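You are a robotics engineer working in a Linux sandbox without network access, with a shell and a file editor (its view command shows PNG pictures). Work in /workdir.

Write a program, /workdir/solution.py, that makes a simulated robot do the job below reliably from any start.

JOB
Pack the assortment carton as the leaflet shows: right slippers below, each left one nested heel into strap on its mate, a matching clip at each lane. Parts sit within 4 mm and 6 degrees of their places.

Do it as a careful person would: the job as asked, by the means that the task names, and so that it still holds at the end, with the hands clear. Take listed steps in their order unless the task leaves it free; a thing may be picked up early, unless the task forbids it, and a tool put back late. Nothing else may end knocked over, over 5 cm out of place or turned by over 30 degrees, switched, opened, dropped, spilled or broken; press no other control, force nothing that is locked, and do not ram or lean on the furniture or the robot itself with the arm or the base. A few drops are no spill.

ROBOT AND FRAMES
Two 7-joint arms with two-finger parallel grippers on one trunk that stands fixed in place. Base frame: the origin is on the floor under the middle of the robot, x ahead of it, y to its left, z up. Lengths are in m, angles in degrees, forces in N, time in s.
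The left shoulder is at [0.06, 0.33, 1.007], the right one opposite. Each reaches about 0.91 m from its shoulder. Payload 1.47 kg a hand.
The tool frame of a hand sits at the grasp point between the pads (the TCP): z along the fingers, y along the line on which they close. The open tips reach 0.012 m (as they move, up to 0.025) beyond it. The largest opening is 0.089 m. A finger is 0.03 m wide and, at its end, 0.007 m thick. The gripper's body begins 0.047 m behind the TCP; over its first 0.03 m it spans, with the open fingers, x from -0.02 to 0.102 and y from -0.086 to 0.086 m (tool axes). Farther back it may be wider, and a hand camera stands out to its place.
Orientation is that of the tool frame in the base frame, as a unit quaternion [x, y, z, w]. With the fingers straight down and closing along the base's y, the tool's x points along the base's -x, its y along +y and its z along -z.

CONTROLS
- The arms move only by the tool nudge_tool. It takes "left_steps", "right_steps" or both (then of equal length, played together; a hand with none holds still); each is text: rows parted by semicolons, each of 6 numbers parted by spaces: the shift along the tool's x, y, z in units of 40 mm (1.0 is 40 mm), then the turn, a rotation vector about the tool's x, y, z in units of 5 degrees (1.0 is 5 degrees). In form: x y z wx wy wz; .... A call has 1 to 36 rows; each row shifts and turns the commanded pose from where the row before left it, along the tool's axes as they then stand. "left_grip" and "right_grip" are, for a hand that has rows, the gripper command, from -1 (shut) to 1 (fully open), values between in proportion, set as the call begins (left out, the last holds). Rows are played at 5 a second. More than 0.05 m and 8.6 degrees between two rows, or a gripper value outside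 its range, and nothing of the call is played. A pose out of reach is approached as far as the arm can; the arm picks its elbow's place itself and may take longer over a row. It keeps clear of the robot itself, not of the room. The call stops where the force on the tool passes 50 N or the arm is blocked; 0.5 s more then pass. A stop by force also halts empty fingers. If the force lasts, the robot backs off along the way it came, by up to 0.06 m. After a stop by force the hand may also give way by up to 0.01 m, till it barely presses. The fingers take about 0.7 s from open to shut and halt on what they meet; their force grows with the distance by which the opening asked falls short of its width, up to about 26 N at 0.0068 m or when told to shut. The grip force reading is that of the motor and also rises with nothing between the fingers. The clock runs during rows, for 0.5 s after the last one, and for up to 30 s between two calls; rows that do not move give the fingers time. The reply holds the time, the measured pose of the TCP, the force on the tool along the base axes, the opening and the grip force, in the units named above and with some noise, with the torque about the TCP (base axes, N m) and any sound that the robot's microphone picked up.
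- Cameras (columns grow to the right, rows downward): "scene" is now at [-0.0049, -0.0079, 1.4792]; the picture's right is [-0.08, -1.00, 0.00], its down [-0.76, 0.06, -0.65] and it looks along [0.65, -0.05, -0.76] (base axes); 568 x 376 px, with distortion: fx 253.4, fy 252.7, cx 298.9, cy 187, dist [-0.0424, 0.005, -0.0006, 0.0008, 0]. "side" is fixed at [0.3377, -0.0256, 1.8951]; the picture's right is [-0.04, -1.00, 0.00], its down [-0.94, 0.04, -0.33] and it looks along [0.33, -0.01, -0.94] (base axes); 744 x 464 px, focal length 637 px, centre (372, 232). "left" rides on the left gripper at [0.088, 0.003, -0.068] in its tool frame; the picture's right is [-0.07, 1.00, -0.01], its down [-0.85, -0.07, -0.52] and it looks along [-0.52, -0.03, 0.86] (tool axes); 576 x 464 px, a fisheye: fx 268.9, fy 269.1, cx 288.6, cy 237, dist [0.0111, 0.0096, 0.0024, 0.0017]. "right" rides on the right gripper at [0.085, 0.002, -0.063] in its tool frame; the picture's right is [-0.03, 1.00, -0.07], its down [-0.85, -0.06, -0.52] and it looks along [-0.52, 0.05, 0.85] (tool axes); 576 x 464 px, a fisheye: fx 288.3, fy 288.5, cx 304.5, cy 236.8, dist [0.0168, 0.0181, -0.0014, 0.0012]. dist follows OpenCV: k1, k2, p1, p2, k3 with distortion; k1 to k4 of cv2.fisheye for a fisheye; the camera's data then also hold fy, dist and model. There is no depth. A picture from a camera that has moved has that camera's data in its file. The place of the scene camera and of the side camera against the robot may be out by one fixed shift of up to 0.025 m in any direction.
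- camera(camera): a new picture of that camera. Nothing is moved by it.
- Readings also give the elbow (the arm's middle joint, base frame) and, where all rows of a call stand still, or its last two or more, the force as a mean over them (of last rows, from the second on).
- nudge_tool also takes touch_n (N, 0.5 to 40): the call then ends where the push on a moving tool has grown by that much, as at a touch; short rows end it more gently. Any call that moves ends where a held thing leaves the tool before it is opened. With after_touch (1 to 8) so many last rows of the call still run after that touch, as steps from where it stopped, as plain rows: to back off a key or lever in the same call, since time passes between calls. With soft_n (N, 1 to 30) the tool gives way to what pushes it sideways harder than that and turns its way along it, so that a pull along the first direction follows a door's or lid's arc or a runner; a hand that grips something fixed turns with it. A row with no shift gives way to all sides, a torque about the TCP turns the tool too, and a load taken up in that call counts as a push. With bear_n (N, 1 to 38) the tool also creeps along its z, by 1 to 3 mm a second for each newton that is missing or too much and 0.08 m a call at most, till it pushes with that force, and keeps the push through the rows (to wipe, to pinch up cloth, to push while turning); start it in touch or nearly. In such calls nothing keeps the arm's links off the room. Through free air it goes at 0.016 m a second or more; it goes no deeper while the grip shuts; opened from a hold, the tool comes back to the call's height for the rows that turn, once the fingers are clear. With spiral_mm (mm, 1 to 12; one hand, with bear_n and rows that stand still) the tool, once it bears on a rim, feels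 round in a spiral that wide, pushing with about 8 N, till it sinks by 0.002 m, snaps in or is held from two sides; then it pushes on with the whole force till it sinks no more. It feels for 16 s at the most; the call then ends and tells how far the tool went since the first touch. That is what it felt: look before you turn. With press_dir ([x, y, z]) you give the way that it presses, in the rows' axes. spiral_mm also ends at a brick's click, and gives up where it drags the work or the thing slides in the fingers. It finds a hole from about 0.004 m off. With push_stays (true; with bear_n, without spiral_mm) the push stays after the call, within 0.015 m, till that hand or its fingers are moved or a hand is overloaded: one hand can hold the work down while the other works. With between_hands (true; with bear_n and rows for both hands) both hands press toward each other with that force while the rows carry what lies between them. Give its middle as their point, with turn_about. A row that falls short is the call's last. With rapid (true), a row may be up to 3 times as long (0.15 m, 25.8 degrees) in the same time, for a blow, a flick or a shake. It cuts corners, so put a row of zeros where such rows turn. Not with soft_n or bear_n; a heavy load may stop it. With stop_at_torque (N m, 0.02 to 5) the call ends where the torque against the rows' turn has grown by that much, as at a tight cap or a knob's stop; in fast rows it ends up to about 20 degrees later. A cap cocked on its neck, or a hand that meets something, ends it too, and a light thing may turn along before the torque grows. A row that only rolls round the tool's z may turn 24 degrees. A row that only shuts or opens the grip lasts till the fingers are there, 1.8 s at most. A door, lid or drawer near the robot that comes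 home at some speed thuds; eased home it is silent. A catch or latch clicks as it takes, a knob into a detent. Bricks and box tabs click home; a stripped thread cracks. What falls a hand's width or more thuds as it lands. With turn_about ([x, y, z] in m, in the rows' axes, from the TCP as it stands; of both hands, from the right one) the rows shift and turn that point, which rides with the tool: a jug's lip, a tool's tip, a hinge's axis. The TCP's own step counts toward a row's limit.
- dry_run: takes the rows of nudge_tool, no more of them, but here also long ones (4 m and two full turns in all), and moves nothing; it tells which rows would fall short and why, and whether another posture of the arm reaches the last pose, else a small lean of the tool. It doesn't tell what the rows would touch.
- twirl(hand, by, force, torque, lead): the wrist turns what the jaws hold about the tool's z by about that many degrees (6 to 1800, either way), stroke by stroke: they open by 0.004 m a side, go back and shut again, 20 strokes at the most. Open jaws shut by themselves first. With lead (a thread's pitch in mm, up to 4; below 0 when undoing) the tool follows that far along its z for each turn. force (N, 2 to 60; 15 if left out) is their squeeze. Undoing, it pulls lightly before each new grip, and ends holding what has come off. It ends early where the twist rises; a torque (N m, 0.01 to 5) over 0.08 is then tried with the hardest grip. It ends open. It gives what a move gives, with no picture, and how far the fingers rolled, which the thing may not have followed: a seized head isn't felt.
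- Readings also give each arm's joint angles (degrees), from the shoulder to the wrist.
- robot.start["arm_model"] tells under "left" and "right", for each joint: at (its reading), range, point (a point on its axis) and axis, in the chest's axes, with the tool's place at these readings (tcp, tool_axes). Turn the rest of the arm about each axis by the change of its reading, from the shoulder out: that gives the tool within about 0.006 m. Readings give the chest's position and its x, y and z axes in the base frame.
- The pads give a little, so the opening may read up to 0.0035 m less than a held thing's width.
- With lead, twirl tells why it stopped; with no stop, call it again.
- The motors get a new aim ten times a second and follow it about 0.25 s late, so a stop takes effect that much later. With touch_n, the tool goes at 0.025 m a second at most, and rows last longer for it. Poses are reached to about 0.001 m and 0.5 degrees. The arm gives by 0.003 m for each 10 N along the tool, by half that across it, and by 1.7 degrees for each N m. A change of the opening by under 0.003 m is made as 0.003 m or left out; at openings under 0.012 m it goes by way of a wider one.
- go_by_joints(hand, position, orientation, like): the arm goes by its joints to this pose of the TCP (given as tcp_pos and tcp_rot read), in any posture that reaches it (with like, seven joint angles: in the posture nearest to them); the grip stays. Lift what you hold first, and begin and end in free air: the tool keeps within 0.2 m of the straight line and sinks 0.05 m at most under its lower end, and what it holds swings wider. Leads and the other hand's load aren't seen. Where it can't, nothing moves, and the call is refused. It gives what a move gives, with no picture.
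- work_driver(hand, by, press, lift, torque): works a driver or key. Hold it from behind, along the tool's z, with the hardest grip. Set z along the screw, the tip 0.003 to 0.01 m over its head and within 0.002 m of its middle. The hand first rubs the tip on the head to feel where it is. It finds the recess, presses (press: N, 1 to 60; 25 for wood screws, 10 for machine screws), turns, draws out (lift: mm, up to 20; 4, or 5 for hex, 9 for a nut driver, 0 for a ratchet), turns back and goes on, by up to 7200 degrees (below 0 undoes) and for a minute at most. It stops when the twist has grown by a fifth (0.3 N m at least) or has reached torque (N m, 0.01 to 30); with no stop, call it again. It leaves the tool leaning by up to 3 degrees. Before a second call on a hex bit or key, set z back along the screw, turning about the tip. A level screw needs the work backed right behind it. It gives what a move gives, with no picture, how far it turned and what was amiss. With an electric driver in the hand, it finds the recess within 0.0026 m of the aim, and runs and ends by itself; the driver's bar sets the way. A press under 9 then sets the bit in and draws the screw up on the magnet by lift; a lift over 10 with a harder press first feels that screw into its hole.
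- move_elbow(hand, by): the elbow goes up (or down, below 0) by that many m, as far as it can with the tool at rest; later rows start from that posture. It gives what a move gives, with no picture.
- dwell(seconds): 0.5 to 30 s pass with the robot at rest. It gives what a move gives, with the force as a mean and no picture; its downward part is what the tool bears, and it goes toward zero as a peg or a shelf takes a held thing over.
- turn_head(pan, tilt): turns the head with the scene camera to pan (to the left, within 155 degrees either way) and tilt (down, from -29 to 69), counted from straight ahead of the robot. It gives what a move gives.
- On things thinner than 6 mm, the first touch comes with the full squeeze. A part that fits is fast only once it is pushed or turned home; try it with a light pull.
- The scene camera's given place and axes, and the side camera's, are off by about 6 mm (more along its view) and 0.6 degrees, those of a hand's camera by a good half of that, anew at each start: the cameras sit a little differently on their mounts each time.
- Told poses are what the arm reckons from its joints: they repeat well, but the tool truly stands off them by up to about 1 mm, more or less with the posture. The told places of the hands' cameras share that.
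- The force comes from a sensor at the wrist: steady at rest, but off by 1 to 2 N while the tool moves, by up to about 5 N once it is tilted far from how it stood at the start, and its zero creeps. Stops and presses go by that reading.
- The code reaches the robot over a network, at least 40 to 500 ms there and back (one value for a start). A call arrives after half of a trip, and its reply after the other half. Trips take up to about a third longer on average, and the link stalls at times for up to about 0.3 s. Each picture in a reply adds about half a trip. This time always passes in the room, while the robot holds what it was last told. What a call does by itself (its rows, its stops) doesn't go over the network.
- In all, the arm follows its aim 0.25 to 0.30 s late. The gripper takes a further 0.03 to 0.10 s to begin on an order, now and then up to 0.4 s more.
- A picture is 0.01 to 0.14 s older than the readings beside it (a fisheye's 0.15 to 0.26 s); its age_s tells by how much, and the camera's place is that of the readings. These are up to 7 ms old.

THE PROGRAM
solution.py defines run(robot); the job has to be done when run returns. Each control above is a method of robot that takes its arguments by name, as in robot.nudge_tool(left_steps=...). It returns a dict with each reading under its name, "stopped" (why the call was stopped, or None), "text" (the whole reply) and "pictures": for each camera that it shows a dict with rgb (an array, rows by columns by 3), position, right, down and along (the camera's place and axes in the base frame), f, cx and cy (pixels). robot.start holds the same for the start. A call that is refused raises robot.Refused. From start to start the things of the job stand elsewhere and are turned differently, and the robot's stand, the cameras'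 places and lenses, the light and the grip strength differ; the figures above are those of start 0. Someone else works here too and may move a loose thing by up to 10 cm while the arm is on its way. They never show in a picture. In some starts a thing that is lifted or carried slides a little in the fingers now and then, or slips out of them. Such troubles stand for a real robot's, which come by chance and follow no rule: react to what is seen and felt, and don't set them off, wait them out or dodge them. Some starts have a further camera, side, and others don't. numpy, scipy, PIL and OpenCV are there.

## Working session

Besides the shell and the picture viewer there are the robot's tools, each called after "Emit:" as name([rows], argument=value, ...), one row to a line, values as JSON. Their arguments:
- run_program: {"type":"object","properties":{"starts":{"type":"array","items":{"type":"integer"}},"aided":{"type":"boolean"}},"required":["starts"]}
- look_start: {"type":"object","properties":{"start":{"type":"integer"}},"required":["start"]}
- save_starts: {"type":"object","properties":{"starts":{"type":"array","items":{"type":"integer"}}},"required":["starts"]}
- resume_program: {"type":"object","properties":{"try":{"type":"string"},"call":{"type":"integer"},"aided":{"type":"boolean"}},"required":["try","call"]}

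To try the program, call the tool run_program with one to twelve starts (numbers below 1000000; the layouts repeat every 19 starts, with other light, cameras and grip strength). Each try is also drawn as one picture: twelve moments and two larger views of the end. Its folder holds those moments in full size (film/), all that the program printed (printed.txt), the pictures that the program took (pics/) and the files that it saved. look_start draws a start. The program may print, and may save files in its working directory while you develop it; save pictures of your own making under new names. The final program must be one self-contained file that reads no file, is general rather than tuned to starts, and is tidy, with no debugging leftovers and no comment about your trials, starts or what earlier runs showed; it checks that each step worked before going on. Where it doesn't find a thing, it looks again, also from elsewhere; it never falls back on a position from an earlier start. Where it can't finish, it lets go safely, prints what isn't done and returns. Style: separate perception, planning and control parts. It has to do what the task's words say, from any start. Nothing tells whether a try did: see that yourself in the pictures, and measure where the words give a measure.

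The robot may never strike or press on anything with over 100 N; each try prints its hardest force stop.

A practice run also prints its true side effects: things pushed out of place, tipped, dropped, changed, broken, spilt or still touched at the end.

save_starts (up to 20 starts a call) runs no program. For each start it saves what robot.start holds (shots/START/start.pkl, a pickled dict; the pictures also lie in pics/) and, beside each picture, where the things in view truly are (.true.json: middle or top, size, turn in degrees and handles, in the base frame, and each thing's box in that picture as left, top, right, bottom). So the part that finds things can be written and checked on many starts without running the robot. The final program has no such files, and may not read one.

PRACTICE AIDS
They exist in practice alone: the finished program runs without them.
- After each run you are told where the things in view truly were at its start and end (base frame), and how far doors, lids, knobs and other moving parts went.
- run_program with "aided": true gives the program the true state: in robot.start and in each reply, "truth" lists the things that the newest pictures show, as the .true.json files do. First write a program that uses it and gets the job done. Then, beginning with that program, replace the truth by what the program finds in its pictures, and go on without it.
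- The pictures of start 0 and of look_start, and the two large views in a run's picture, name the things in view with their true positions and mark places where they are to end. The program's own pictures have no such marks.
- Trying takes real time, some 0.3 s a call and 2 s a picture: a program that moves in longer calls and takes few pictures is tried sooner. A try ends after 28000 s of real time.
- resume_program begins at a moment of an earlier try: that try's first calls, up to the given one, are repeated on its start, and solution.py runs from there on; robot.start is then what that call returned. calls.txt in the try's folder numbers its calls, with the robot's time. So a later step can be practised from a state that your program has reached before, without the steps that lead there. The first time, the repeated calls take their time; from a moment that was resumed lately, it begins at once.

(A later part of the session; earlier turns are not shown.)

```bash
            if self.slack(pose) > 4:
                break
            pose = pose.shifted(-2 * self.outward(pose.p))
        return pose


class Grasp:
    """A way to hold a part: the hand's pose in the part's frame, and the openings to enter and to hold with."""

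    def __init__(self, tips, heading, lean, width, entry, shut, cost):
        self.local = Pose(yaw=heading) @ at_tips(tips, hand_rotation(0, (lean, 0)), width)
        self.lean, self.width, self.entry, self.shut, self.cost = lean, width, entry, shut, cost


def grasps_for(part):
    """All of them close along the part's y and lean along its x."""
    scale, (_, width, height) = part.scale, part.shape.size * part.scale
    for heading, lean in itertools.product((0, 180), range(0, 51, 5)):
        rise = 15 * sin(lean)
        if part.shape is END_PIECE and lean <= 30:
            for along in (0, -25, 25):
                yield Grasp(vec(along, 0, height - 23), heading, lean, width, width + 9, 0, lean + abs(along))
        elif part.shape is DIVIDER:
            for along in (0, -20, -40):
                yield Grasp(vec(along + 8, 0, height - 20), heading, lean, width, 15, 0, abs(lean - 35) - along)
        elif part.shape is CLIP:
            for depth in (15, 10):
                tips = vec(rise * 0.6, 0, max(height - depth, 4 + rise))
                yield Grasp(tips, heading, lean, width, width + 9, 0, lean + 2 * (15 - depth))
        elif part.shape in SLIPPERS:
            tips = vec(11 * min(1, lean / 25), STRAP_MIDDLE * scale, (FOOTBED + 2.5) * scale + rise)
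            yield Grasp(tips, heading, lean, 48 * scale, 62 * scale, 48 * scale, lean)


@functools.lru_cache
def hand_points(opening):
    """Points all through the hand and its camera, in the tool's frame."""
    points = []
    for box in hand_boxes(Pose(), opening) + [Box(Pose(), (32, -25, -110), (104, 25, -46))]:
        axes = [np.linspace(a, b, min(8, int((b - a) / 5) + 2)) for a, b in zip(box.low, box.high)]
        points.append(box.pose(list(itertools.product(*axes))))
    return np.concatenate(points)


def clearance(bench, hand, opening, *but):
    """The gap between the hand and whatever is nearest, leaving out the things named."""
    points = hand(hand_points(round(opening)))
    near = [box for box in bench.boxes(*but) + [bench.leaflet] if box.distance(hand.p) < 170]
    return min([points[:, 2].min() - bench.table] + [box.distance(points).min() for box in near])


Carry = collections.namedtuple('Carry', 'cost arm grasp goal')


def carries(bench, arms, part, goals, max_lean=50, start=None):
    """The ways for an arm to take the part to one of the goals, best first.

    A goal is a cost and a pose in the carton's frame. The part is taken where it is, or else at `start`.
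    """
    found = []
    for arm, grasp in itertools.product(arms, grasps_for(part)):
        taking = (start or part.pose) @ grasp.local
        if grasp.lean > max_lean or not arm.reach.covers(taking):
            continue
        room = None
        for cost, goal in goals:
            leaving = bench.carton.pose @ goal @ grasp.local
            if not (arm.reach.covers(leaving) and arm.reach.covers(leaving.shifted(Z * 75), 4)):
                continue
            room = clearance(bench, taking, grasp.entry, part) if room is None else room
            gap = min(room, clearance(bench, leaving, grasp.entry, part))
            if gap > -3:
                found.append(Carry(cost + grasp.cost + 15 * max(0, 3 - gap), arm, grasp, goal))
    return sorted(found, key=lambda carry: carry.cost)


def landings(place, scale):
    """The poses at which the hand may let go of the part for this place; the rest of the way it is pushed."""
    x, y, z = place.point
    if place.shape is END_PIECE:
        options = [(abs(x - at) / 5 + (abs(place.yaw + skew) > 90), at, skew)
                   for at in range(-55, 40, 15) for skew in (-25, 25)]
    elif place.shape is RIGHT_SLIPPER:
        options = [(0, -20, 0), (2, -30, 0), (6, -38, 0)]
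    else:
        options = [(0, x, yaw) for yaw in range(0, 360, place.shape.period)]
    return [(cost, Pose(vec(at, y, z) * scale, yaw=place.yaw + yaw)) for cost, at, yaw in options]


def resting_places(bench, part):
    """Where a slipper can wait for another grip: across the tops of two dividers."""
    goals = []
    for x, side, yaw, skew in itertools.product((-60, -25, 5, 25), (-1, 1), (0, 180), (0, -20, 20)):
        centre = vec(x, side * LANE_PITCH / 2, FLOOR + DIVIDER_SIZE[2]) * bench.scale
        goal = Pose(centre, yaw=yaw + skew) @ Pose(-6 * Y)
        sole = (bench.carton.pose @ goal)(part.shape.plan[0] * (1, 1, 0) * bench.scale)
        straps = [box for other in bench.parts if other is not part and other.shape in SLIPPERS for box in other.boxes()]
        if all(box.distance(sole * (1 - t) + sole.mean(0) * t).min() > 4 for box in straps for t in (0, 0.4, 0.8)):
            goals.append((abs(skew) / 2 + (x + 60) / 20, goal))
    return goals


def plan_carry(bench, arms, part, place):
    """The next carry of the part toward its place, and whether it is the last one. (None, False) if there is none."""
    goals, max_lean = landings(place, bench.scale), 15 if part.shape in SLIPPERS else 50
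    direct = carries(bench, arms, part, goals, max_lean)
    if direct or part.shape not in SLIPPERS:
        return (direct[0], True) if direct else (None, False)
    rests = []
    for cost, goal in resting_places(bench, part):
        onward = carries(bench, arms, part, goals, max_lean - 5, bench.carton.pose @ goal)
        if onward:
            rests.append((cost + 2 * onward[0].cost, goal))
    staged = carries(bench, arms, part, sorted(rests, key=lambda rest: rest[0])[:24], 45)
    return (staged[0] if staged else None), False
E
sed -i 's/^import copy/import collections\nimport copy\nimport functools/' src/10_geometry.py
cat > src/60_arm.py <<'E'


# ======================================================================================================
# Control
# ======================================================================================================

WIDE = 89.0


class Arm:
    """One arm with its gripper and its camera."""

    def __init__(self, robot, side):
        self.robot, self.side = robot, side
        self.sign = 1 if side == 'left' else -1
        self.reach = Reach(self.sign)
        self.rest = Pose((430, 400 * self.sign, 1020), hand_rotation(0))
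        self.mount_error, self.cast = Pose(), np.zeros(2)
        self.load = self.grasp = None
        self.wait(0.5)
        self.mount = self.pose.inverse @ self._picture().told

    def _read(self, reply):
        def reading(name):
            return np.array(reply[f'{self.side}_{name}'], float)
        self.pose = Pose(1000 * reading('tcp_pos'), Rotation.from_quat(reading('tcp_rot')).as_matrix())
        self.force, self.torque = reading('contact_force'), reading('ft_torque')
        self.opening = 1000 * float(reading('grip_width'))
        heard(self, reply)  #dev
        return reply['stopped']

    def _picture(self):
        return View(self.robot.camera(camera=self.side)['pictures'][self.side], self.pose, self.opening)

    def wait(self, seconds):
        self._read(self.robot.dwell(seconds=seconds))

    def look(self):
        view = self._picture()
        view.hand, view.cast = view.told @ self.mount.inverse, self.cast
        view.truth, view.number = self.robot.last  #dev
        return view.corrected(self.mount_error)

    def viewpoint(self, target, distance, heading=0, lean=(31, 0)):
        """The pose that aims the camera at the target; the hand leans outward as far as the reach demands."""
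        for extra in range(0, 40, 3):
            R = hand_rotation(heading, vec(*lean) + extra * self.reach.outward(target)[:2])
            pose = Pose(target - R @ self.mount((0, -0.1 * distance, distance)), R)
            if self.reach.slack(pose) > 15:
                break
        return self.reach.nearest(pose)

    def _path(self, poses, step, swing):
        """Poses along straight lines. The camera side never swings through the wrist's dead zone at the back."""
        path = []
        for start, end in zip((self.pose,) + poses, poses):
            h0, h1 = (self.reach.azimuth(pose.p) + self.reach.twist(pose) for pose in (start, end))
            l0, l1 = (heading_and_lean(pose.R)[1] for pose in (start, end))
            count = int(np.ceil(max(np.linalg.norm(end.p - start.p) / step,
                                    (abs(h1 - h0) + np.linalg.norm(l1 - l0)) / swing, 1)))
            path += [Pose(start.p + t * (end.p - start.p), hand_rotation(h0 + t * (h1 - h0), l0 + t * (l1 - l0)))
                     for t in np.arange(1, count + 1) / count]
        return path

    def _play(self, path, grip=None, **options):
        """Plays the path. Returns why the robot stopped short, or None.

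        A light grip can pass for a lost load, so such a stop doesn't end the path: the camera tells afterwards.
        """
        if grip is not None:
            options[f'{self.side}_grip'] = float(np.clip(2 * grip / WIDE - 1, -1, 1))
        while path:
            rows = []
            for a, b in zip([self.pose] + path, path[:36]):
                change = a.inverse @ b
                shift, spin = change.p, Rotation.from_matrix(change.R).as_rotvec(degrees=True)
                if np.linalg.norm(shift) > 49.5 or np.linalg.norm(spin) > 8.55:
                    return 'the arm fell short'
                rows.append(' '.join('%.5f' % value for value in np.r_[shift / 40, spin / 5]))
            stopped = self._read(self.robot.nudge_tool(**{f'{self.side}_steps': '; '.join(rows)}, **options))
            if stopped and 'left the tool' not in stopped:
                return stopped
            done = len(rows)
            if stopped:
                done = 1 + int(np.argmin([np.linalg.norm(pose.p - self.pose.p) + 3 * angle_of(pose.R.T @ self.pose.R)
                                          for pose in path[:done]]))
                path.insert(done, path[done - 1])
            path = path[done:]
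        return None

    def go(self, *poses, step=35, swing=7, settle=0, grip=None):
        """Moves through free air."""
        path = self._path(poses, step, swing)
        stopped = self._play(path + path[-1:] * settle, grip)
        miss = poses[-1].inverse @ self.pose
        if not stopped and (np.linalg.norm(miss.p) > 2 or angle_of(miss.R) > 1.5):
            stopped = self._play(self._path(poses[-1:], step, swing) + path[-1:] * 2)
            miss = poses[-1].inverse @ self.pose
        if stopped or np.linalg.norm(miss.p) > 5 or angle_of(miss.R) > 3:
            raise Trouble(f'the {self.side} hand did not get where it was sent')

    def feel(self, pose, force, step=4):
        """Moves toward the pose until the hand meets this force. Returns how far it stayed short."""
        before = self.force
        for _ in range(4):
            stopped = self._play(self._path((pose,), step, 3), touch_n=force)
            if not stopped or np.linalg.norm(self.force - before) > 0.5 * force:
                break
        short = np.linalg.norm(pose.p - self.pose.p)
        if stopped: note('  felt', '%.1f' % short, self.force - before, _)  #dev
        return short

    def grip(self, opening):
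        self._play([self.pose], opening)

    def fly(self, pose, height, grip=None):
        """Goes to the pose, crossing the table no lower than the height."""
        way = [pose]
        if np.linalg.norm((pose.p - self.pose.p)[:2]) > 12 or angle_of(pose.R.T @ self.pose.R) > 8:
            way = [self.reach.nearest(end.shifted(Z * (height - end.p[2])))
                   for end in (self.pose, pose) if end.p[2] < height - 1] + way
        self.go(*way, step=25 if self.load else 40, settle=3, grip=grip)

    def unwind(self):
        """Goes to the rest pose in a plain posture, with the wrist far from its limits."""
        self._read(self.robot.go_by_joints(
            hand=self.side, position=(self.rest.p / 1000).tolist(), like=[-10, -10, 0, 120, 0, 55, -10],
            orientation=Rotation.from_matrix(self.rest.R).as_quat().tolist()))
        self.wait(0.5)
E
cat > src/70_job.py <<'E'


class Packer:
    """Does the job, one part after the other, looking before and after each move."""

    def __init__(self, robot):
        self.arms = [Arm(robot, 'right'), Arm(robot, 'left')]
        self.places = packing_list()
        self.bench = None

    # ---- getting about

    @property
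    def cruise(self):
        """A height of the TCP at which any load clears the carton."""
        return self.bench.table + 155 if self.bench else 930

    def fly(self, arm, pose, grip=None):
        for other in self.arms:
            if other is not arm:
                self.park(other)
        arm.fly(pose, self.cruise, grip)

    def park(self, arm):
        if np.linalg.norm(arm.pose.p - arm.rest.p) > 20:
            arm.fly(arm.rest, self.cruise)

    def rise(self, arm, by, **options):
        arm.go(arm.reach.nearest(arm.pose.shifted(Z * by)), **options)

    def nearest_arm(self, point):
        return min(self.arms, key=lambda arm: np.linalg.norm(point - arm.reach.shoulder))

    # ---- looking

    def look_at(self, arm, target, distance, heading=0, lean=(31, 0)):
        self.fly(arm, arm.viewpoint(target, distance, heading, lean), WIDE)
        return arm.look()

    def circle(self, arm, target):
        """Views of the target with the hand turned and leaning in many ways."""
        return [self.look_at(arm, target, distance, heading - 15 * arm.sign, (ahead, aside * arm.sign))
                for heading, ahead, aside, distance in ((80, 15, 0, 290), (40, 25, -20, 260), (0, 50, 0, 280),
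                                                        (0, 31, 0, 320), (-40, 25, 15, 260), (-80, 15, 0, 290))]

    def calibrate(self):
        """Finds the carton, and by it how each hand's camera sits on its mount and how it tints the pictures."""
        aims, found = [vec(700, y, 800) for y in (-30, 120, -180)], []
        for arm in self.arms:
            for aim in aims:
                views = self.circle(arm, aim)
                carton, mount_error = find_carton(views)
                note('found', carton.pose.p, '%.2f %.4f %.2f' % (carton.pose.yaw, carton.scale, carton.match))  #dev
                if carton.match > 0.55:
                    break
            else:
                raise Trouble('the carton was not found')
            found.append((carton, [view.corrected(mount_error) for view in views]))
            aims.insert(0, carton.at(0, 0, CARTON_SIZE[2]))
        *point, yaw, scale = np.mean([np.r_[carton.pose.p, carton.pose.yaw, carton.scale] for carton, _ in found], 0)
        self.bench = Bench(Thing(CARTON, Pose(point, yaw=yaw), scale))
        for arm, (_, views) in zip(self.arms, found):
            carton, views = fit(self.bench.carton, views, MOUNT_ONLY, reaches=(3, 2, 2))
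            arm.mount_error = views[0].told.inverse @ views[0].pose
            arm.cast = np.median(tints_of(carton, views, carton.boxes()), 0)

    def read_leaflet(self):
        views = []
        for arm, y, distance in itertools.product(self.arms, (-100, 50, -220), (290, 350)):
            target = self.bench.carton.at(225, y + distance - 320, 85)
            views.append(self.look_at(arm, target, distance, 0, (55, 0)))
            if self.bench.take_leaflet(views):
                return
        raise Trouble('the leaflet could not be read')

    def survey(self, area, attempt=0):
        """Finds the parts on one side of the carton. Each further attempt looks from elsewhere."""
        arm, middle = self.arms[area > 0], self.bench.carton.pose.p
        dx, dy = ((0, 0), (-50, 50), (50, -40), (0, 110))[attempt % 4]
        views = [self.look_at(arm, middle + (x + dx, area * (y + dy), 0), 310, 0, (lean, 0))
                 for x, y, lean in ((90, 260, 31), (90, 420, 31), (-80, 420, 22), (-80, 260, 22))]
        low, high = sorted((middle[1] + area * 120, middle[1] + area * 620))
        self.bench.take_stock(views, area, (middle[0] - 240, low), (middle[0] + 320, high))
        note('survey', area, *['\n    %s %.2f %s %s' % (name(p), p.match, p.pose.p.round(), versus(p, *views)) for p in self.bench.parts if self.bench.area_of(p) == area])  #dev

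    def look_into_carton(self, arm, x=0, y=0):
        views = [self.look_at(arm, self.bench.carton.at(x + dx, y, 40), distance, self.bench.carton.pose.yaw, (lean, 0))
                 for dx, distance, lean in ((0, 215, 18), (0, 235, 42))]
        self.bench.track_carton(views, 3)
        return views

    # ---- taking and letting go

    def pick(self, arm, part, grasp):
        bench = self.bench
        for _ in range(3):
            before = part.pose
            self.fly(arm, arm.reach.nearest((part.pose @ grasp.local).shifted(Z * 110)), WIDE)
            if not bench.track(part, [arm.look()]):
                raise Trouble('the part is not where it was')
            if np.linalg.norm(part.pose.p - before.p) < 8:
                break
        hand = part.pose @ grasp.local
        if not arm.reach.covers(hand, 2):
            raise Trouble('the part is out of reach')
        arm.go(arm.reach.nearest(hand.shifted(Z * 70)), grip=grasp.entry, settle=3)
        short = arm.feel(hand, 4)
        if short > 3.5:
            self.rise(arm, 80, step=10)
            raise Trouble('the fingers met something on their way down')
        arm.grip(grasp.shut)
        lag = arm.pose.inverse(hand.p) * (1, 0, 1)
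        arm.load, arm.grasp = part.moved(grasp.local.inverse.shifted(lag)), grasp
        bench.parts.remove(part)
        self.rise(arm, 30, step=6)
        self.rise(arm, 40, step=12)

    def check_load(self, arm):
        """Looks at the load and at the carton below it; the load may have slid in the fingers, or out of them."""
        view, load = arm.look(), arm.load
        held = load.moved(view.hand @ load.pose)
        soft = load.shape in SLIPPERS
        found = fit(held, [view], freedom((3, 3, 3), (3, 3, 3)) if soft else freedom((3, 0.3, 0.3), (0, 0.3, 0.3)), reaches=(12, 8, 6, 4, 3, 2))[0]
        note('load', name(load), 'w%.1f m%.2f' % (arm.opening, found.match), (found.middle - held.middle) @ held.pose.R, rv(held.pose.R.T @ found.pose.R), 'assumed', versus(held, view), 'seen', versus(found, view))  #dev
        if (found.match < 0.3) if soft else arm.opening < 0.4 * arm.grasp.width:
            arm.load = None
            raise Trouble('the part has slipped out of the fingers')
        if soft:
            load.pose = view.hand.inverse @ found.pose
        self.bench.parts.append(found)
        self.bench.track_carton([view])
        self.bench.parts.remove(found)

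    def hover(self, arm, goal, height):
        """Brings the load over its goal, with its underside at this height above the table."""
        pose = self.bench.carton.pose @ goal
        hand = (pose @ arm.load.pose.inverse).shifted(Z * (self.bench.table + height - pose.p[2]))
        self.fly(arm, arm.reach.nearest(hand))
        self.check_load(arm)

    def bring(self, arm, pose, force, step=4):
        """Feels the load's way to the pose. Returns how far it stayed short."""
        return arm.feel(pose @ arm.load.pose.inverse, force, step)

    def release(self, arm, opening=None):
        part = arm.load.moved(arm.pose @ arm.load.pose)
        arm.grip(opening or arm.grasp.entry)
        arm.load = None
        self.bench.parts.append(part)
        return part

    def set_down(self, arm, goal, opening=None):
        """Lowers the load onto its goal and lets go."""
        pose = self.bench.carton.pose @ goal
        above = (arm.pose @ arm.load.pose).p[2] - pose.p[2]
        self.bring(arm, pose.shifted(Z * (above - 8)), 4)
        if self.bring(arm, pose, 4) > 4:
            raise Trouble('the part met something on its way down')
        part = self.release(arm, opening)
        part.pose = pose
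        return part

    # ---- the leaflet's steps

    def put_end_piece(self, arm, place, goal):
        """It is as long as the carton is wide, so it goes in askew and is turned square in a loose grip."""
        bench = self.bench
        self.hover(arm, goal, 90)
        part = self.set_down(arm, goal, arm.opening + 4.5)
        square = bench.carton.pose @ Pose(goal.p, yaw=place.yaw)
        arm.feel(square @ arm.grasp.local, 8)
        arm.grip(0)
        arm.grip(arm.grasp.entry)
        part.pose = square
        self.rise(arm, 70, step=15)
        return part

    def push_end_piece(self, arm, part, place):
        """Pushes it to its wall, low down so that it stays upright."""
        bench, frame = self.bench, self.bench.carton.pose
        floor, half = FLOOR * bench.scale, END_PIECE_SIZE[1] * bench.scale / 2
        now, end = frame.inverse(part.pose.p)[0], place.point[0] * bench.scale
        if end < 0:
            def pulling(x):
                return frame @ at_tips(vec(x + half + 15, 0, floor + 3), hand_rotation(0), 70)
            self.fly(arm, arm.reach.nearest(pulling(now + 8).shifted(Z * 85)), 70)
            if arm.feel(pulling(now + 8), 4) < 4:
                arm.feel(pulling(end - 3), 5)
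            arm.go(arm.pose.shifted(frame.R @ X * 8))
        else:
            def pushing(x, lean, opening):
                """The upper edge of the lower fingertip, or of both shut tips, touches the piece."""
                R = hand_rotation(-90 * arm.sign, (lean, 0))
                across = vec(cos(lean), 0, sin(lean))
                edge = vec(x - half, 0, floor + 1.5 + (7 if opening else 14) * sin(lean))
                return frame @ at_tips(edge + across * (opening / 2 if opening else -7), R, opening)
            lean = next((a for a in range(15, 45, 2) if arm.reach.covers(pushing(end + 4, a, 0))), 45)
            cage = 2 * half * cos(lean) + END_PIECE_SIZE[2] * sin(lean) + 7
            if now < end - 50:
                self.fly(arm, pushing(now - 4, 0, cage).shifted(Z * 75) if arm.reach.covers(pushing(now, 0, cage).shifted(Z * 75)) else pushing(now - 4, 10, cage).shifted(Z * 75), cage)
                start = pushing(now - 4, heading_and_lean(arm.pose.R)[1][0], cage)
                if arm.feel(start, 4) < 3:
                    arm.feel(pushing(now + 15, lean, cage), 5)
                    arm.feel(pushing(end + 2 * half - (cage + 13) * cos(lean) - 3, lean, cage), 5)
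                arm.go(arm.pose @ Pose(-Z * 55), step=10)
                now = end + 2 * half - (cage + 13) * cos(lean) - 3
                arm.grip(0)
            else:
                self.fly(arm, pushing(now - 6, lean, 0) @ Pose(-Z * 100), 0)
            arm.feel(pushing(now - 6, lean, 0) @ Pose(-Z * 45), 4)
            if arm.feel(pushing(now - 6, lean, 0), 4) < 3:
                arm.feel(pushing(end + 3, lean, 0), 5)
            arm.go(arm.pose @ Pose(-Z * 30), step=10)
        self.rise(arm, 80)
        part.pose = place.pose(bench)

    def put_divider(self, arm, place, goal):
        bench = self.bench
        self.hover(arm, goal, 85)
        for along in (0, 3, -3, 6, -6, 10, -10):
            pose = bench.carton.pose @ goal.shifted(X * along)
            self.bring(arm, pose.shifted(Z * 75 if along == 0 else Z * 54), 6)
            if self.bring(arm, pose, 7, 3) < 5:
                break
        else:
            raise Trouble('the divider did not go into its grooves')
        part = self.release(arm)
        part.pose = bench.carton.pose @ goal
        self.rise(arm, 50, step=15)
        return part

    def put_slipper(self, arm, place, goal):
        self.hover(arm, goal, 88)
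        part = self.set_down(arm, goal)
        self.rise(arm, 70, step=12)
        return part

    def push_slipper(self, arm, part, place):
        """Pushes the right slipper along its lane by the strap's rear edge, with two fingers so that it steers."""
        bench = self.bench

        def pushing(pose, lean):
            top = 44 * bench.scale
            tips = vec(0, STRAP_REAR * bench.scale - (15 - (top - 29) * sin(lean)) / cos(lean), 29)
            return pose @ at_tips(tips, hand_rotation(90, (0, lean)), 20)
        lean = next((a for a in range(20, 40, 5) if arm.reach.covers(pushing(place.pose(bench), a))), 40)
        start = pushing(part.pose @ Pose(-Y * 12), lean)
        self.fly(arm, start.shifted(Z * 70), 20)
        arm.feel(start, 4)
        arm.feel(pushing(part.pose, lean), 4)
        arm.feel(pushing(place.pose(bench), lean), 5)
        arm.go(arm.pose.shifted(-12 * bench.carton.pose.R[:, 0]), step=6)
        self.rise(arm, 70)
        part.pose = place.pose(bench)

    def nest_slipper(self, arm, place, goal):
        """Heel down it passes behind its mate's strap, slides under it and is laid level."""
        def tipped(back, up, angle):
            pose = place.pose(self.bench, (-back, 0, up))
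            return pose.turned(pose.R[:, 0] * angle, pose(-Y * 70))
        self.hover(arm, goal.shifted(-X * 17), 88)
        self.bring(arm, tipped(17, 48, 9), 4)
        for back, up, angle in ((17, 4, 9), (5, 3, 9), (0, 2.5, 0)):
            if self.bring(arm, tipped(back, up, angle), 4, 3) > 4:
                raise Trouble('the slipper met something on its way in')
        part = self.release(arm)
        part.pose = place.pose(self.bench)
        self.rise(arm, 60, step=10)
        return part

    def put_clip(self, arm, place, goal):
        bench = self.bench
        self.hover(arm, goal, 100)
        for across in (0, 1.5, -1.5, 3, -3):
            pose = bench.carton.pose @ goal.shifted(X * across)
            self.bring(arm, pose.shifted(Z * 22), 6)
            if self.bring(arm, pose, 6, 2) < 12:
                break
        else:
            raise Trouble('the clip did not go over the wall')
        self.bring(arm, pose.shifted(-Z * 6), 15, 2)
        part = self.release(arm)
        part.pose = bench.carton.pose @ goal
        self.rise(arm, 50, step=15)
        return part

    # ---- the job

    def part_for(self, place):
        """The part for this place: of those that are in no other place, the one nearest to it."""
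        bench = self.bench
        free = [part for part in bench.parts if place.takes(part)
                and not any(other.holds(bench, part, 12, 12) for other in self.places if other is not place)]
        return min(free, key=lambda part: place.error(bench, part)[0], default=None)

    def advance(self, place, part):
        """Does the next thing that brings the part to its place, and looks at the outcome."""
        bench = self.bench
        offset = bench.local(part.pose.p) - place.point
        in_line = abs(offset[1]) < 12 and abs(offset[2]) < 4 and place.error(bench, part)[1] < 15
        arm = self.nearest_arm(place.pose(bench).p)
        if in_line and place.shape is END_PIECE:
            self.push_end_piece(arm, part, place)
        elif in_line and place.shape is RIGHT_SLIPPER and offset[0] < -1.5:
            self.push_slipper(arm, part, place)
        else:
            carry, last = plan_carry(bench, self.arms, part, place)
            if not carry:
                raise Trouble('no hand can take the part')
            arm = carry.arm
            note('carry', arm.side, 'last' if last else 'staged', 'lean', carry.grasp.lean, 'cost %.0f' % carry.cost, carry.goal.p.round(), round(carry.goal.yaw))  #dev
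            self.pick(arm, part, carry.grasp)
            put = {END_PIECE: self.put_end_piece, DIVIDER: self.put_divider, RIGHT_SLIPPER: self.put_slipper,
                   LEFT_SLIPPER: self.nest_slipper if last else self.put_slipper, CLIP: self.put_clip}[part.shape]
            part = put(arm, place, carry.goal)
        x, y, _ = bench.local(part.pose.p)
        views = self.look_into_carton(arm, 0.5 * x, y)
        if not bench.track(part, views, 5):
            raise Trouble('the part is not where it was put')
        for other in bench.parts:
            if other is not part and other.shape in SLIPPERS and other.lane == part.lane and not bench.area_of(other):
                bench.track(other, views)
        note('at', bench.local(part.pose.p) - place.point, '%.1f' % wrap(part.pose.yaw - place.pose(bench).yaw, part.shape.period))  #dev

    def fill(self, place):
        for attempt in range(6):
            part = self.part_for(place)
            if part and place.holds(self.bench, part, 2.5, 4):
                return
            try:
                if not part:
                    raise Trouble('the part was not found')
                self.advance(place, part)
            except Trouble as trouble:
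                note('TROUBLE', trouble)  #dev
                if any(arm.load for arm in self.arms):
                    raise
                if 'no hand' in str(trouble):
                    return
                for area in (-1, 1):
                    self.survey(area, attempt)

    def pack(self):
        for arm in self.arms:
            arm.unwind()
        self.calibrate()
        self.survey(1)
        self.read_leaflet()
        self.survey(-1)
        self.survey(1)
        for place in self.places:
            note('==', place.name); snapshot(self)  #dev
            self.fill(place)


def run(robot):
    robot = Spy(robot)  #dev
    packer = Packer(robot)
    try:
        packer.pack()
    except Trouble as trouble:
        print(f'Stopped: {trouble}.')
    verdict(packer)  #dev
E
python - <<'E'
p='src/70_job.py'; s=open(p).read()
s=s.replace("        self.calibrate()\n        self.survey(1)\n","        self.calibrate()\n"); open(p,'w').write(s)
E
cat > dev/spy.py <<'E'

import pickle, time
np.set_printoptions(suppress=True, linewidth=200, precision=1)
LOG = open('log.txt', 'w'); STATE = dict(n=0, t=0, t0=time.time())
def note(*a):
    s = ' '.join(str(x) for x in a); print('%d|%.0f' % (STATE['n'], STATE['t']), '\n   '.join(' '.join(l.split()) for l in s.split('\n')).replace('[ ', '['), file=LOG, flush=True)
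def rv(R): return Rotation.from_matrix(R).as_rotvec(degrees=True)
KEYS = {END_PIECE: 'piece', DIVIDER: 'divider', RIGHT_SLIPPER: 'right-foot', LEFT_SLIPPER: 'left-foot', CLIP: 'clip'}
COL = ['pink', 'green', 'blue', 'white']
def name(t): return KEYS.get(t.shape, '?').replace('-foot', '') + ('' if t.lane is None else '-' + COL[t.lane])
def true_of(f, T):
    c = [t for t in T if KEYS.get(f.shape, '?') in t['name'] and (f.lane is None or COL[f.lane] in t['name'])]
    return min(c, key=lambda t: np.linalg.norm(vec(*t['centre'])*1e3 - f.middle), default=None)
def versus(f, *views):
    t = true_of(f, [t for v in views for t in getattr(v, 'truth', None) or []])
    if t is None: return '-'
    return 'T%s y%.1f t%d' % ((vec(*t['centre'])*1e3 - f.middle) @ f.pose.R, wrap(t['yaw'] - f.pose.yaw, f.shape.period), t['tilt'])
def heard(arm, r):
    extra = {k: v for k, v in r.items() if not k.startswith(('left', 'right', 'chest', 'head', 'truth', 'pictures', 'text', 'time', 'stop'))}
    if r['stopped'] and 'as much' not in r['stopped']: note('STOP', r['stopped'][:70], 'w%.1f' % arm.opening, arm.force, np.round(r[arm.side + '_joint angles']))
    if extra: note('EXTRA', str(extra)[:150])
class Spy:
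    def __init__(s, robot): s.r = robot; s.Refused = robot.Refused; s.start = robot.start
    def __getattr__(s, k):
        def call(**kw):
            STATE['n'] += 1; r = getattr(s.r, k)(**kw); STATE['t'] = r.get('time_s', STATE['t'])
            if k == 'camera': s.last = r.get('truth'), STATE['n']; STATE.setdefault('truths', {})[STATE['n']] = r.get('truth')
            return r
        return call
def freeze(t): return (KEYS.get(t.shape), t.pose.p, t.pose.R, t.scale, t.match, t.lane)
def snapshot(P):
    b = P.bench
    STATE.setdefault('snaps', {})[STATE['n']] = dict(carton=freeze(b.carton), parts=[freeze(t) for t in b.parts], tints=b.lane_tints, leaflet=(b.leaflet.pose.p, b.leaflet.pose.R, b.leaflet.low, b.leaflet.high),
        arms={a.side: (a.mount.p, a.mount.R, a.mount_error.p, a.mount_error.R, a.cast) for a in P.arms})
    pickle.dump(STATE, open('state.pkl', 'wb'))
def verdict(P):
    if not P.bench or not P.bench.leaflet: return
    b = P.bench; snapshot(P)
    if not any(a.load for a in P.arms):
        for a in P.arms: P.park(a)
    T = P.arms[0].robot.camera(camera='scene').get('truth'); worst = 0; out = []
    for place in P.places:
        f = Thing(place.shape, place.pose(b), b.scale); f.lane = place.lane; part = P.part_for(place); t = true_of(f, T or [])
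        if t:
            e = (vec(*t['centre'])*1e3 - f.at(0, -1.0*(place.shape in SLIPPERS), f.shape.size[2]/2)) @ b.carton.pose.R; a = np.hypot(wrap(t['yaw'] - f.pose.yaw, f.shape.period), t['tilt']); d = np.linalg.norm(e)
        elif part: (d, a), e = place.error(b, part), 'own'
        else: d, a, e = 99, 99, 'lost'
        worst = max(worst, d/4, a/6); out.append('\n%s %s d%.1f a%.1f%s' % (name(f), e, d, a, ' BAD' if d > 4 or a > 6 else ''))
    note('VERDICT', 'OK' if worst < 1 else 'FAIL', '%.2f' % worst, 'real %.0fs' % (time.time() - STATE['t0']), *out)
E
cat > build <<'E'
#!/bin/bash
# ./build dev | final
cd /workdir
if [ "$1" = final ]; then cat src/*.py | grep -v '#dev$' > solution.py; else cat src/*.py dev/spy.py $2 > solution.py; fi
python -m py_compile solution.py && wc -l solution.py
E
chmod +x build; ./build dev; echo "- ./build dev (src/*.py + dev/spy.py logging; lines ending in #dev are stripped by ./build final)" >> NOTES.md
cd dev; cat >> data.py <<'E'
exec(open('/workdir/dev/spy.py').read().replace("open('log.txt', 'w')","sys.stdout"))
E
cat > t6.py <<'E'
from data import *
class A:
    def __init__(s,side): s.side=side; s.sign=1 if side=='left' else -1; s.reach=Reach(s.sign)
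arms=[A('right'),A('left')]
for n in [int(a) for a in sys.argv[1:]]:
    c,D=cal(n); b=Bench(c['right'])
    for (s,_),V in D.items():
        for v in V: v.cast=np.zeros(2)
    for s in c:
        cast=np.median(tints_of(b.carton,D[s,'cal'],b.carton.boxes()),0)
        for k in D:
            if k[0]==s:
                for v in D[k]: v.cast=cast
    print(b.take_leaflet(D['right','leaf']),b.leaflet.pose.p,b.leaflet.pose.R[:,2]); m=b.carton.pose.p
    for s,area in (('left',1),('right',-1)):
        low,high=sorted((m[1]+area*120,m[1]+area*620)); b.take_stock(D[s,'side'],area,(m[0]-240,low),(m[0]+320,high))
    print(n,len(b.parts))
    for place in packing_list():
        part=min([p for p in b.parts if place.takes(p) and b.area_of(p)],key=lambda p:place.error(b,p)[0]); o=[]; t0=time.time()
        for k in range(3):
            carry,last=plan_carry(b,arms,part,place)
            if not carry: o.append('NONE'); break
            o.append('%s lean%d c%.0f %s %d'%(carry.arm.side[0],carry.grasp.lean,carry.cost,carry.goal.p[:2].round(),carry.goal.yaw)); part.pose=b.carton.pose@carry.goal
            if last: break
        part.pose=place.pose(b); note(name(part),' -> '.join(o),'%.0fs'%(time.time()-t0))
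E
python t6.py 18 17
```

```text
1441 solution.py
True [ 932.  -223.6  793.2] [-0.8  0.2  0.5]
18 17
0|0 piece r lean0 c19 [35. 0.] -65 0s
0|0 piece r lean0 c15 [-55. 0.] 65 0s
0|0 divider l lean25 c10 [0. -74.] 180 0s
0|0 divider l lean25 c10 [0. 0.] 180 0s
0|0 divider l lean35 c0 [0. 74.] 180 0s
0|0 right-pink r lean0 c0 [-20. 110.] -90 0s
0|0 right-green l lean5 c11 [-38. 37.] -90 0s
0|0 right-blue r lean0 c0 [-20. -37.] -90 0s
0|0 right-white NONE 2s
0|0 left-pink r lean0 c10 [-62. -42.] -20 -> r lean0 c0 [-33. 110.] 90 2s
0|0 left-green l lean15 c97 [-33. 37.] 90 0s
0|0 left-blue l lean10 c22 [-23. -31.] 160 -> r lean0 c0 [-33. -37.] 90 1s
0|0 left-white l lean45 c48 [5. -43.] 0 -> r lean0 c0 [-33. -110.] 90 1s
0|0 clip-pink r lean0 c68 [-139. 110.] 90 0s
0|0 clip-green r lean0 c0 [-139. 37.] 90 0s
0|0 clip-blue r lean0 c0 [-139. -37.] 90 0s
0|0 clip-white r lean0 c0 [-139. -110.] 90 0s
True [ 911.4 -254.1  800.4] [-0.8  0.3  0.5]
17 17
0|0 piece r lean0 c22 [20. 0.] -65 0s
0|0 piece r lean0 c15 [-54. 0.] 65 0s
0|0 divider r lean25 c10 [0. -72.] 180 0s
0|0 divider r lean25 c10 [0. 0.] 180 0s
0|0 divider r lean35 c0 [0. 72.] 180 0s
0|0 right-pink r lean0 c0 [-20. 109.] -90 0s
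0|0 right-green NONE 1s
0|0 right-blue l lean0 c0 [-59. 30.] 0 -> r lean0 c0 [-20. -36.] -90 3s
0|0 right-white r lean40 c40 [-59. -42.] 0 -> r lean0 c0 [-20. -109.] -90 2s
0|0 left-pink l lean15 c15 [-32. 109.] 90 0s
0|0 left-green r lean0 c0 [-32. 36.] 90 0s
0|0 left-blue r lean15 c96 [-32. -36.] 90 0s
0|0 left-white l lean15 c28 [5. 30.] 0 -> r lean5 c5 [-32. -109.] 90 1s
0|0 clip-pink r lean0 c0 [-136. 109.] 90 0s
0|0 clip-green r lean0 c0 [-136. 36.] 90 0s
0|0 clip-blue r lean0 c0 [-136. -36.] 90 0s
0|0 clip-white r lean0 c0 [-136. -109.] 90 0s
```

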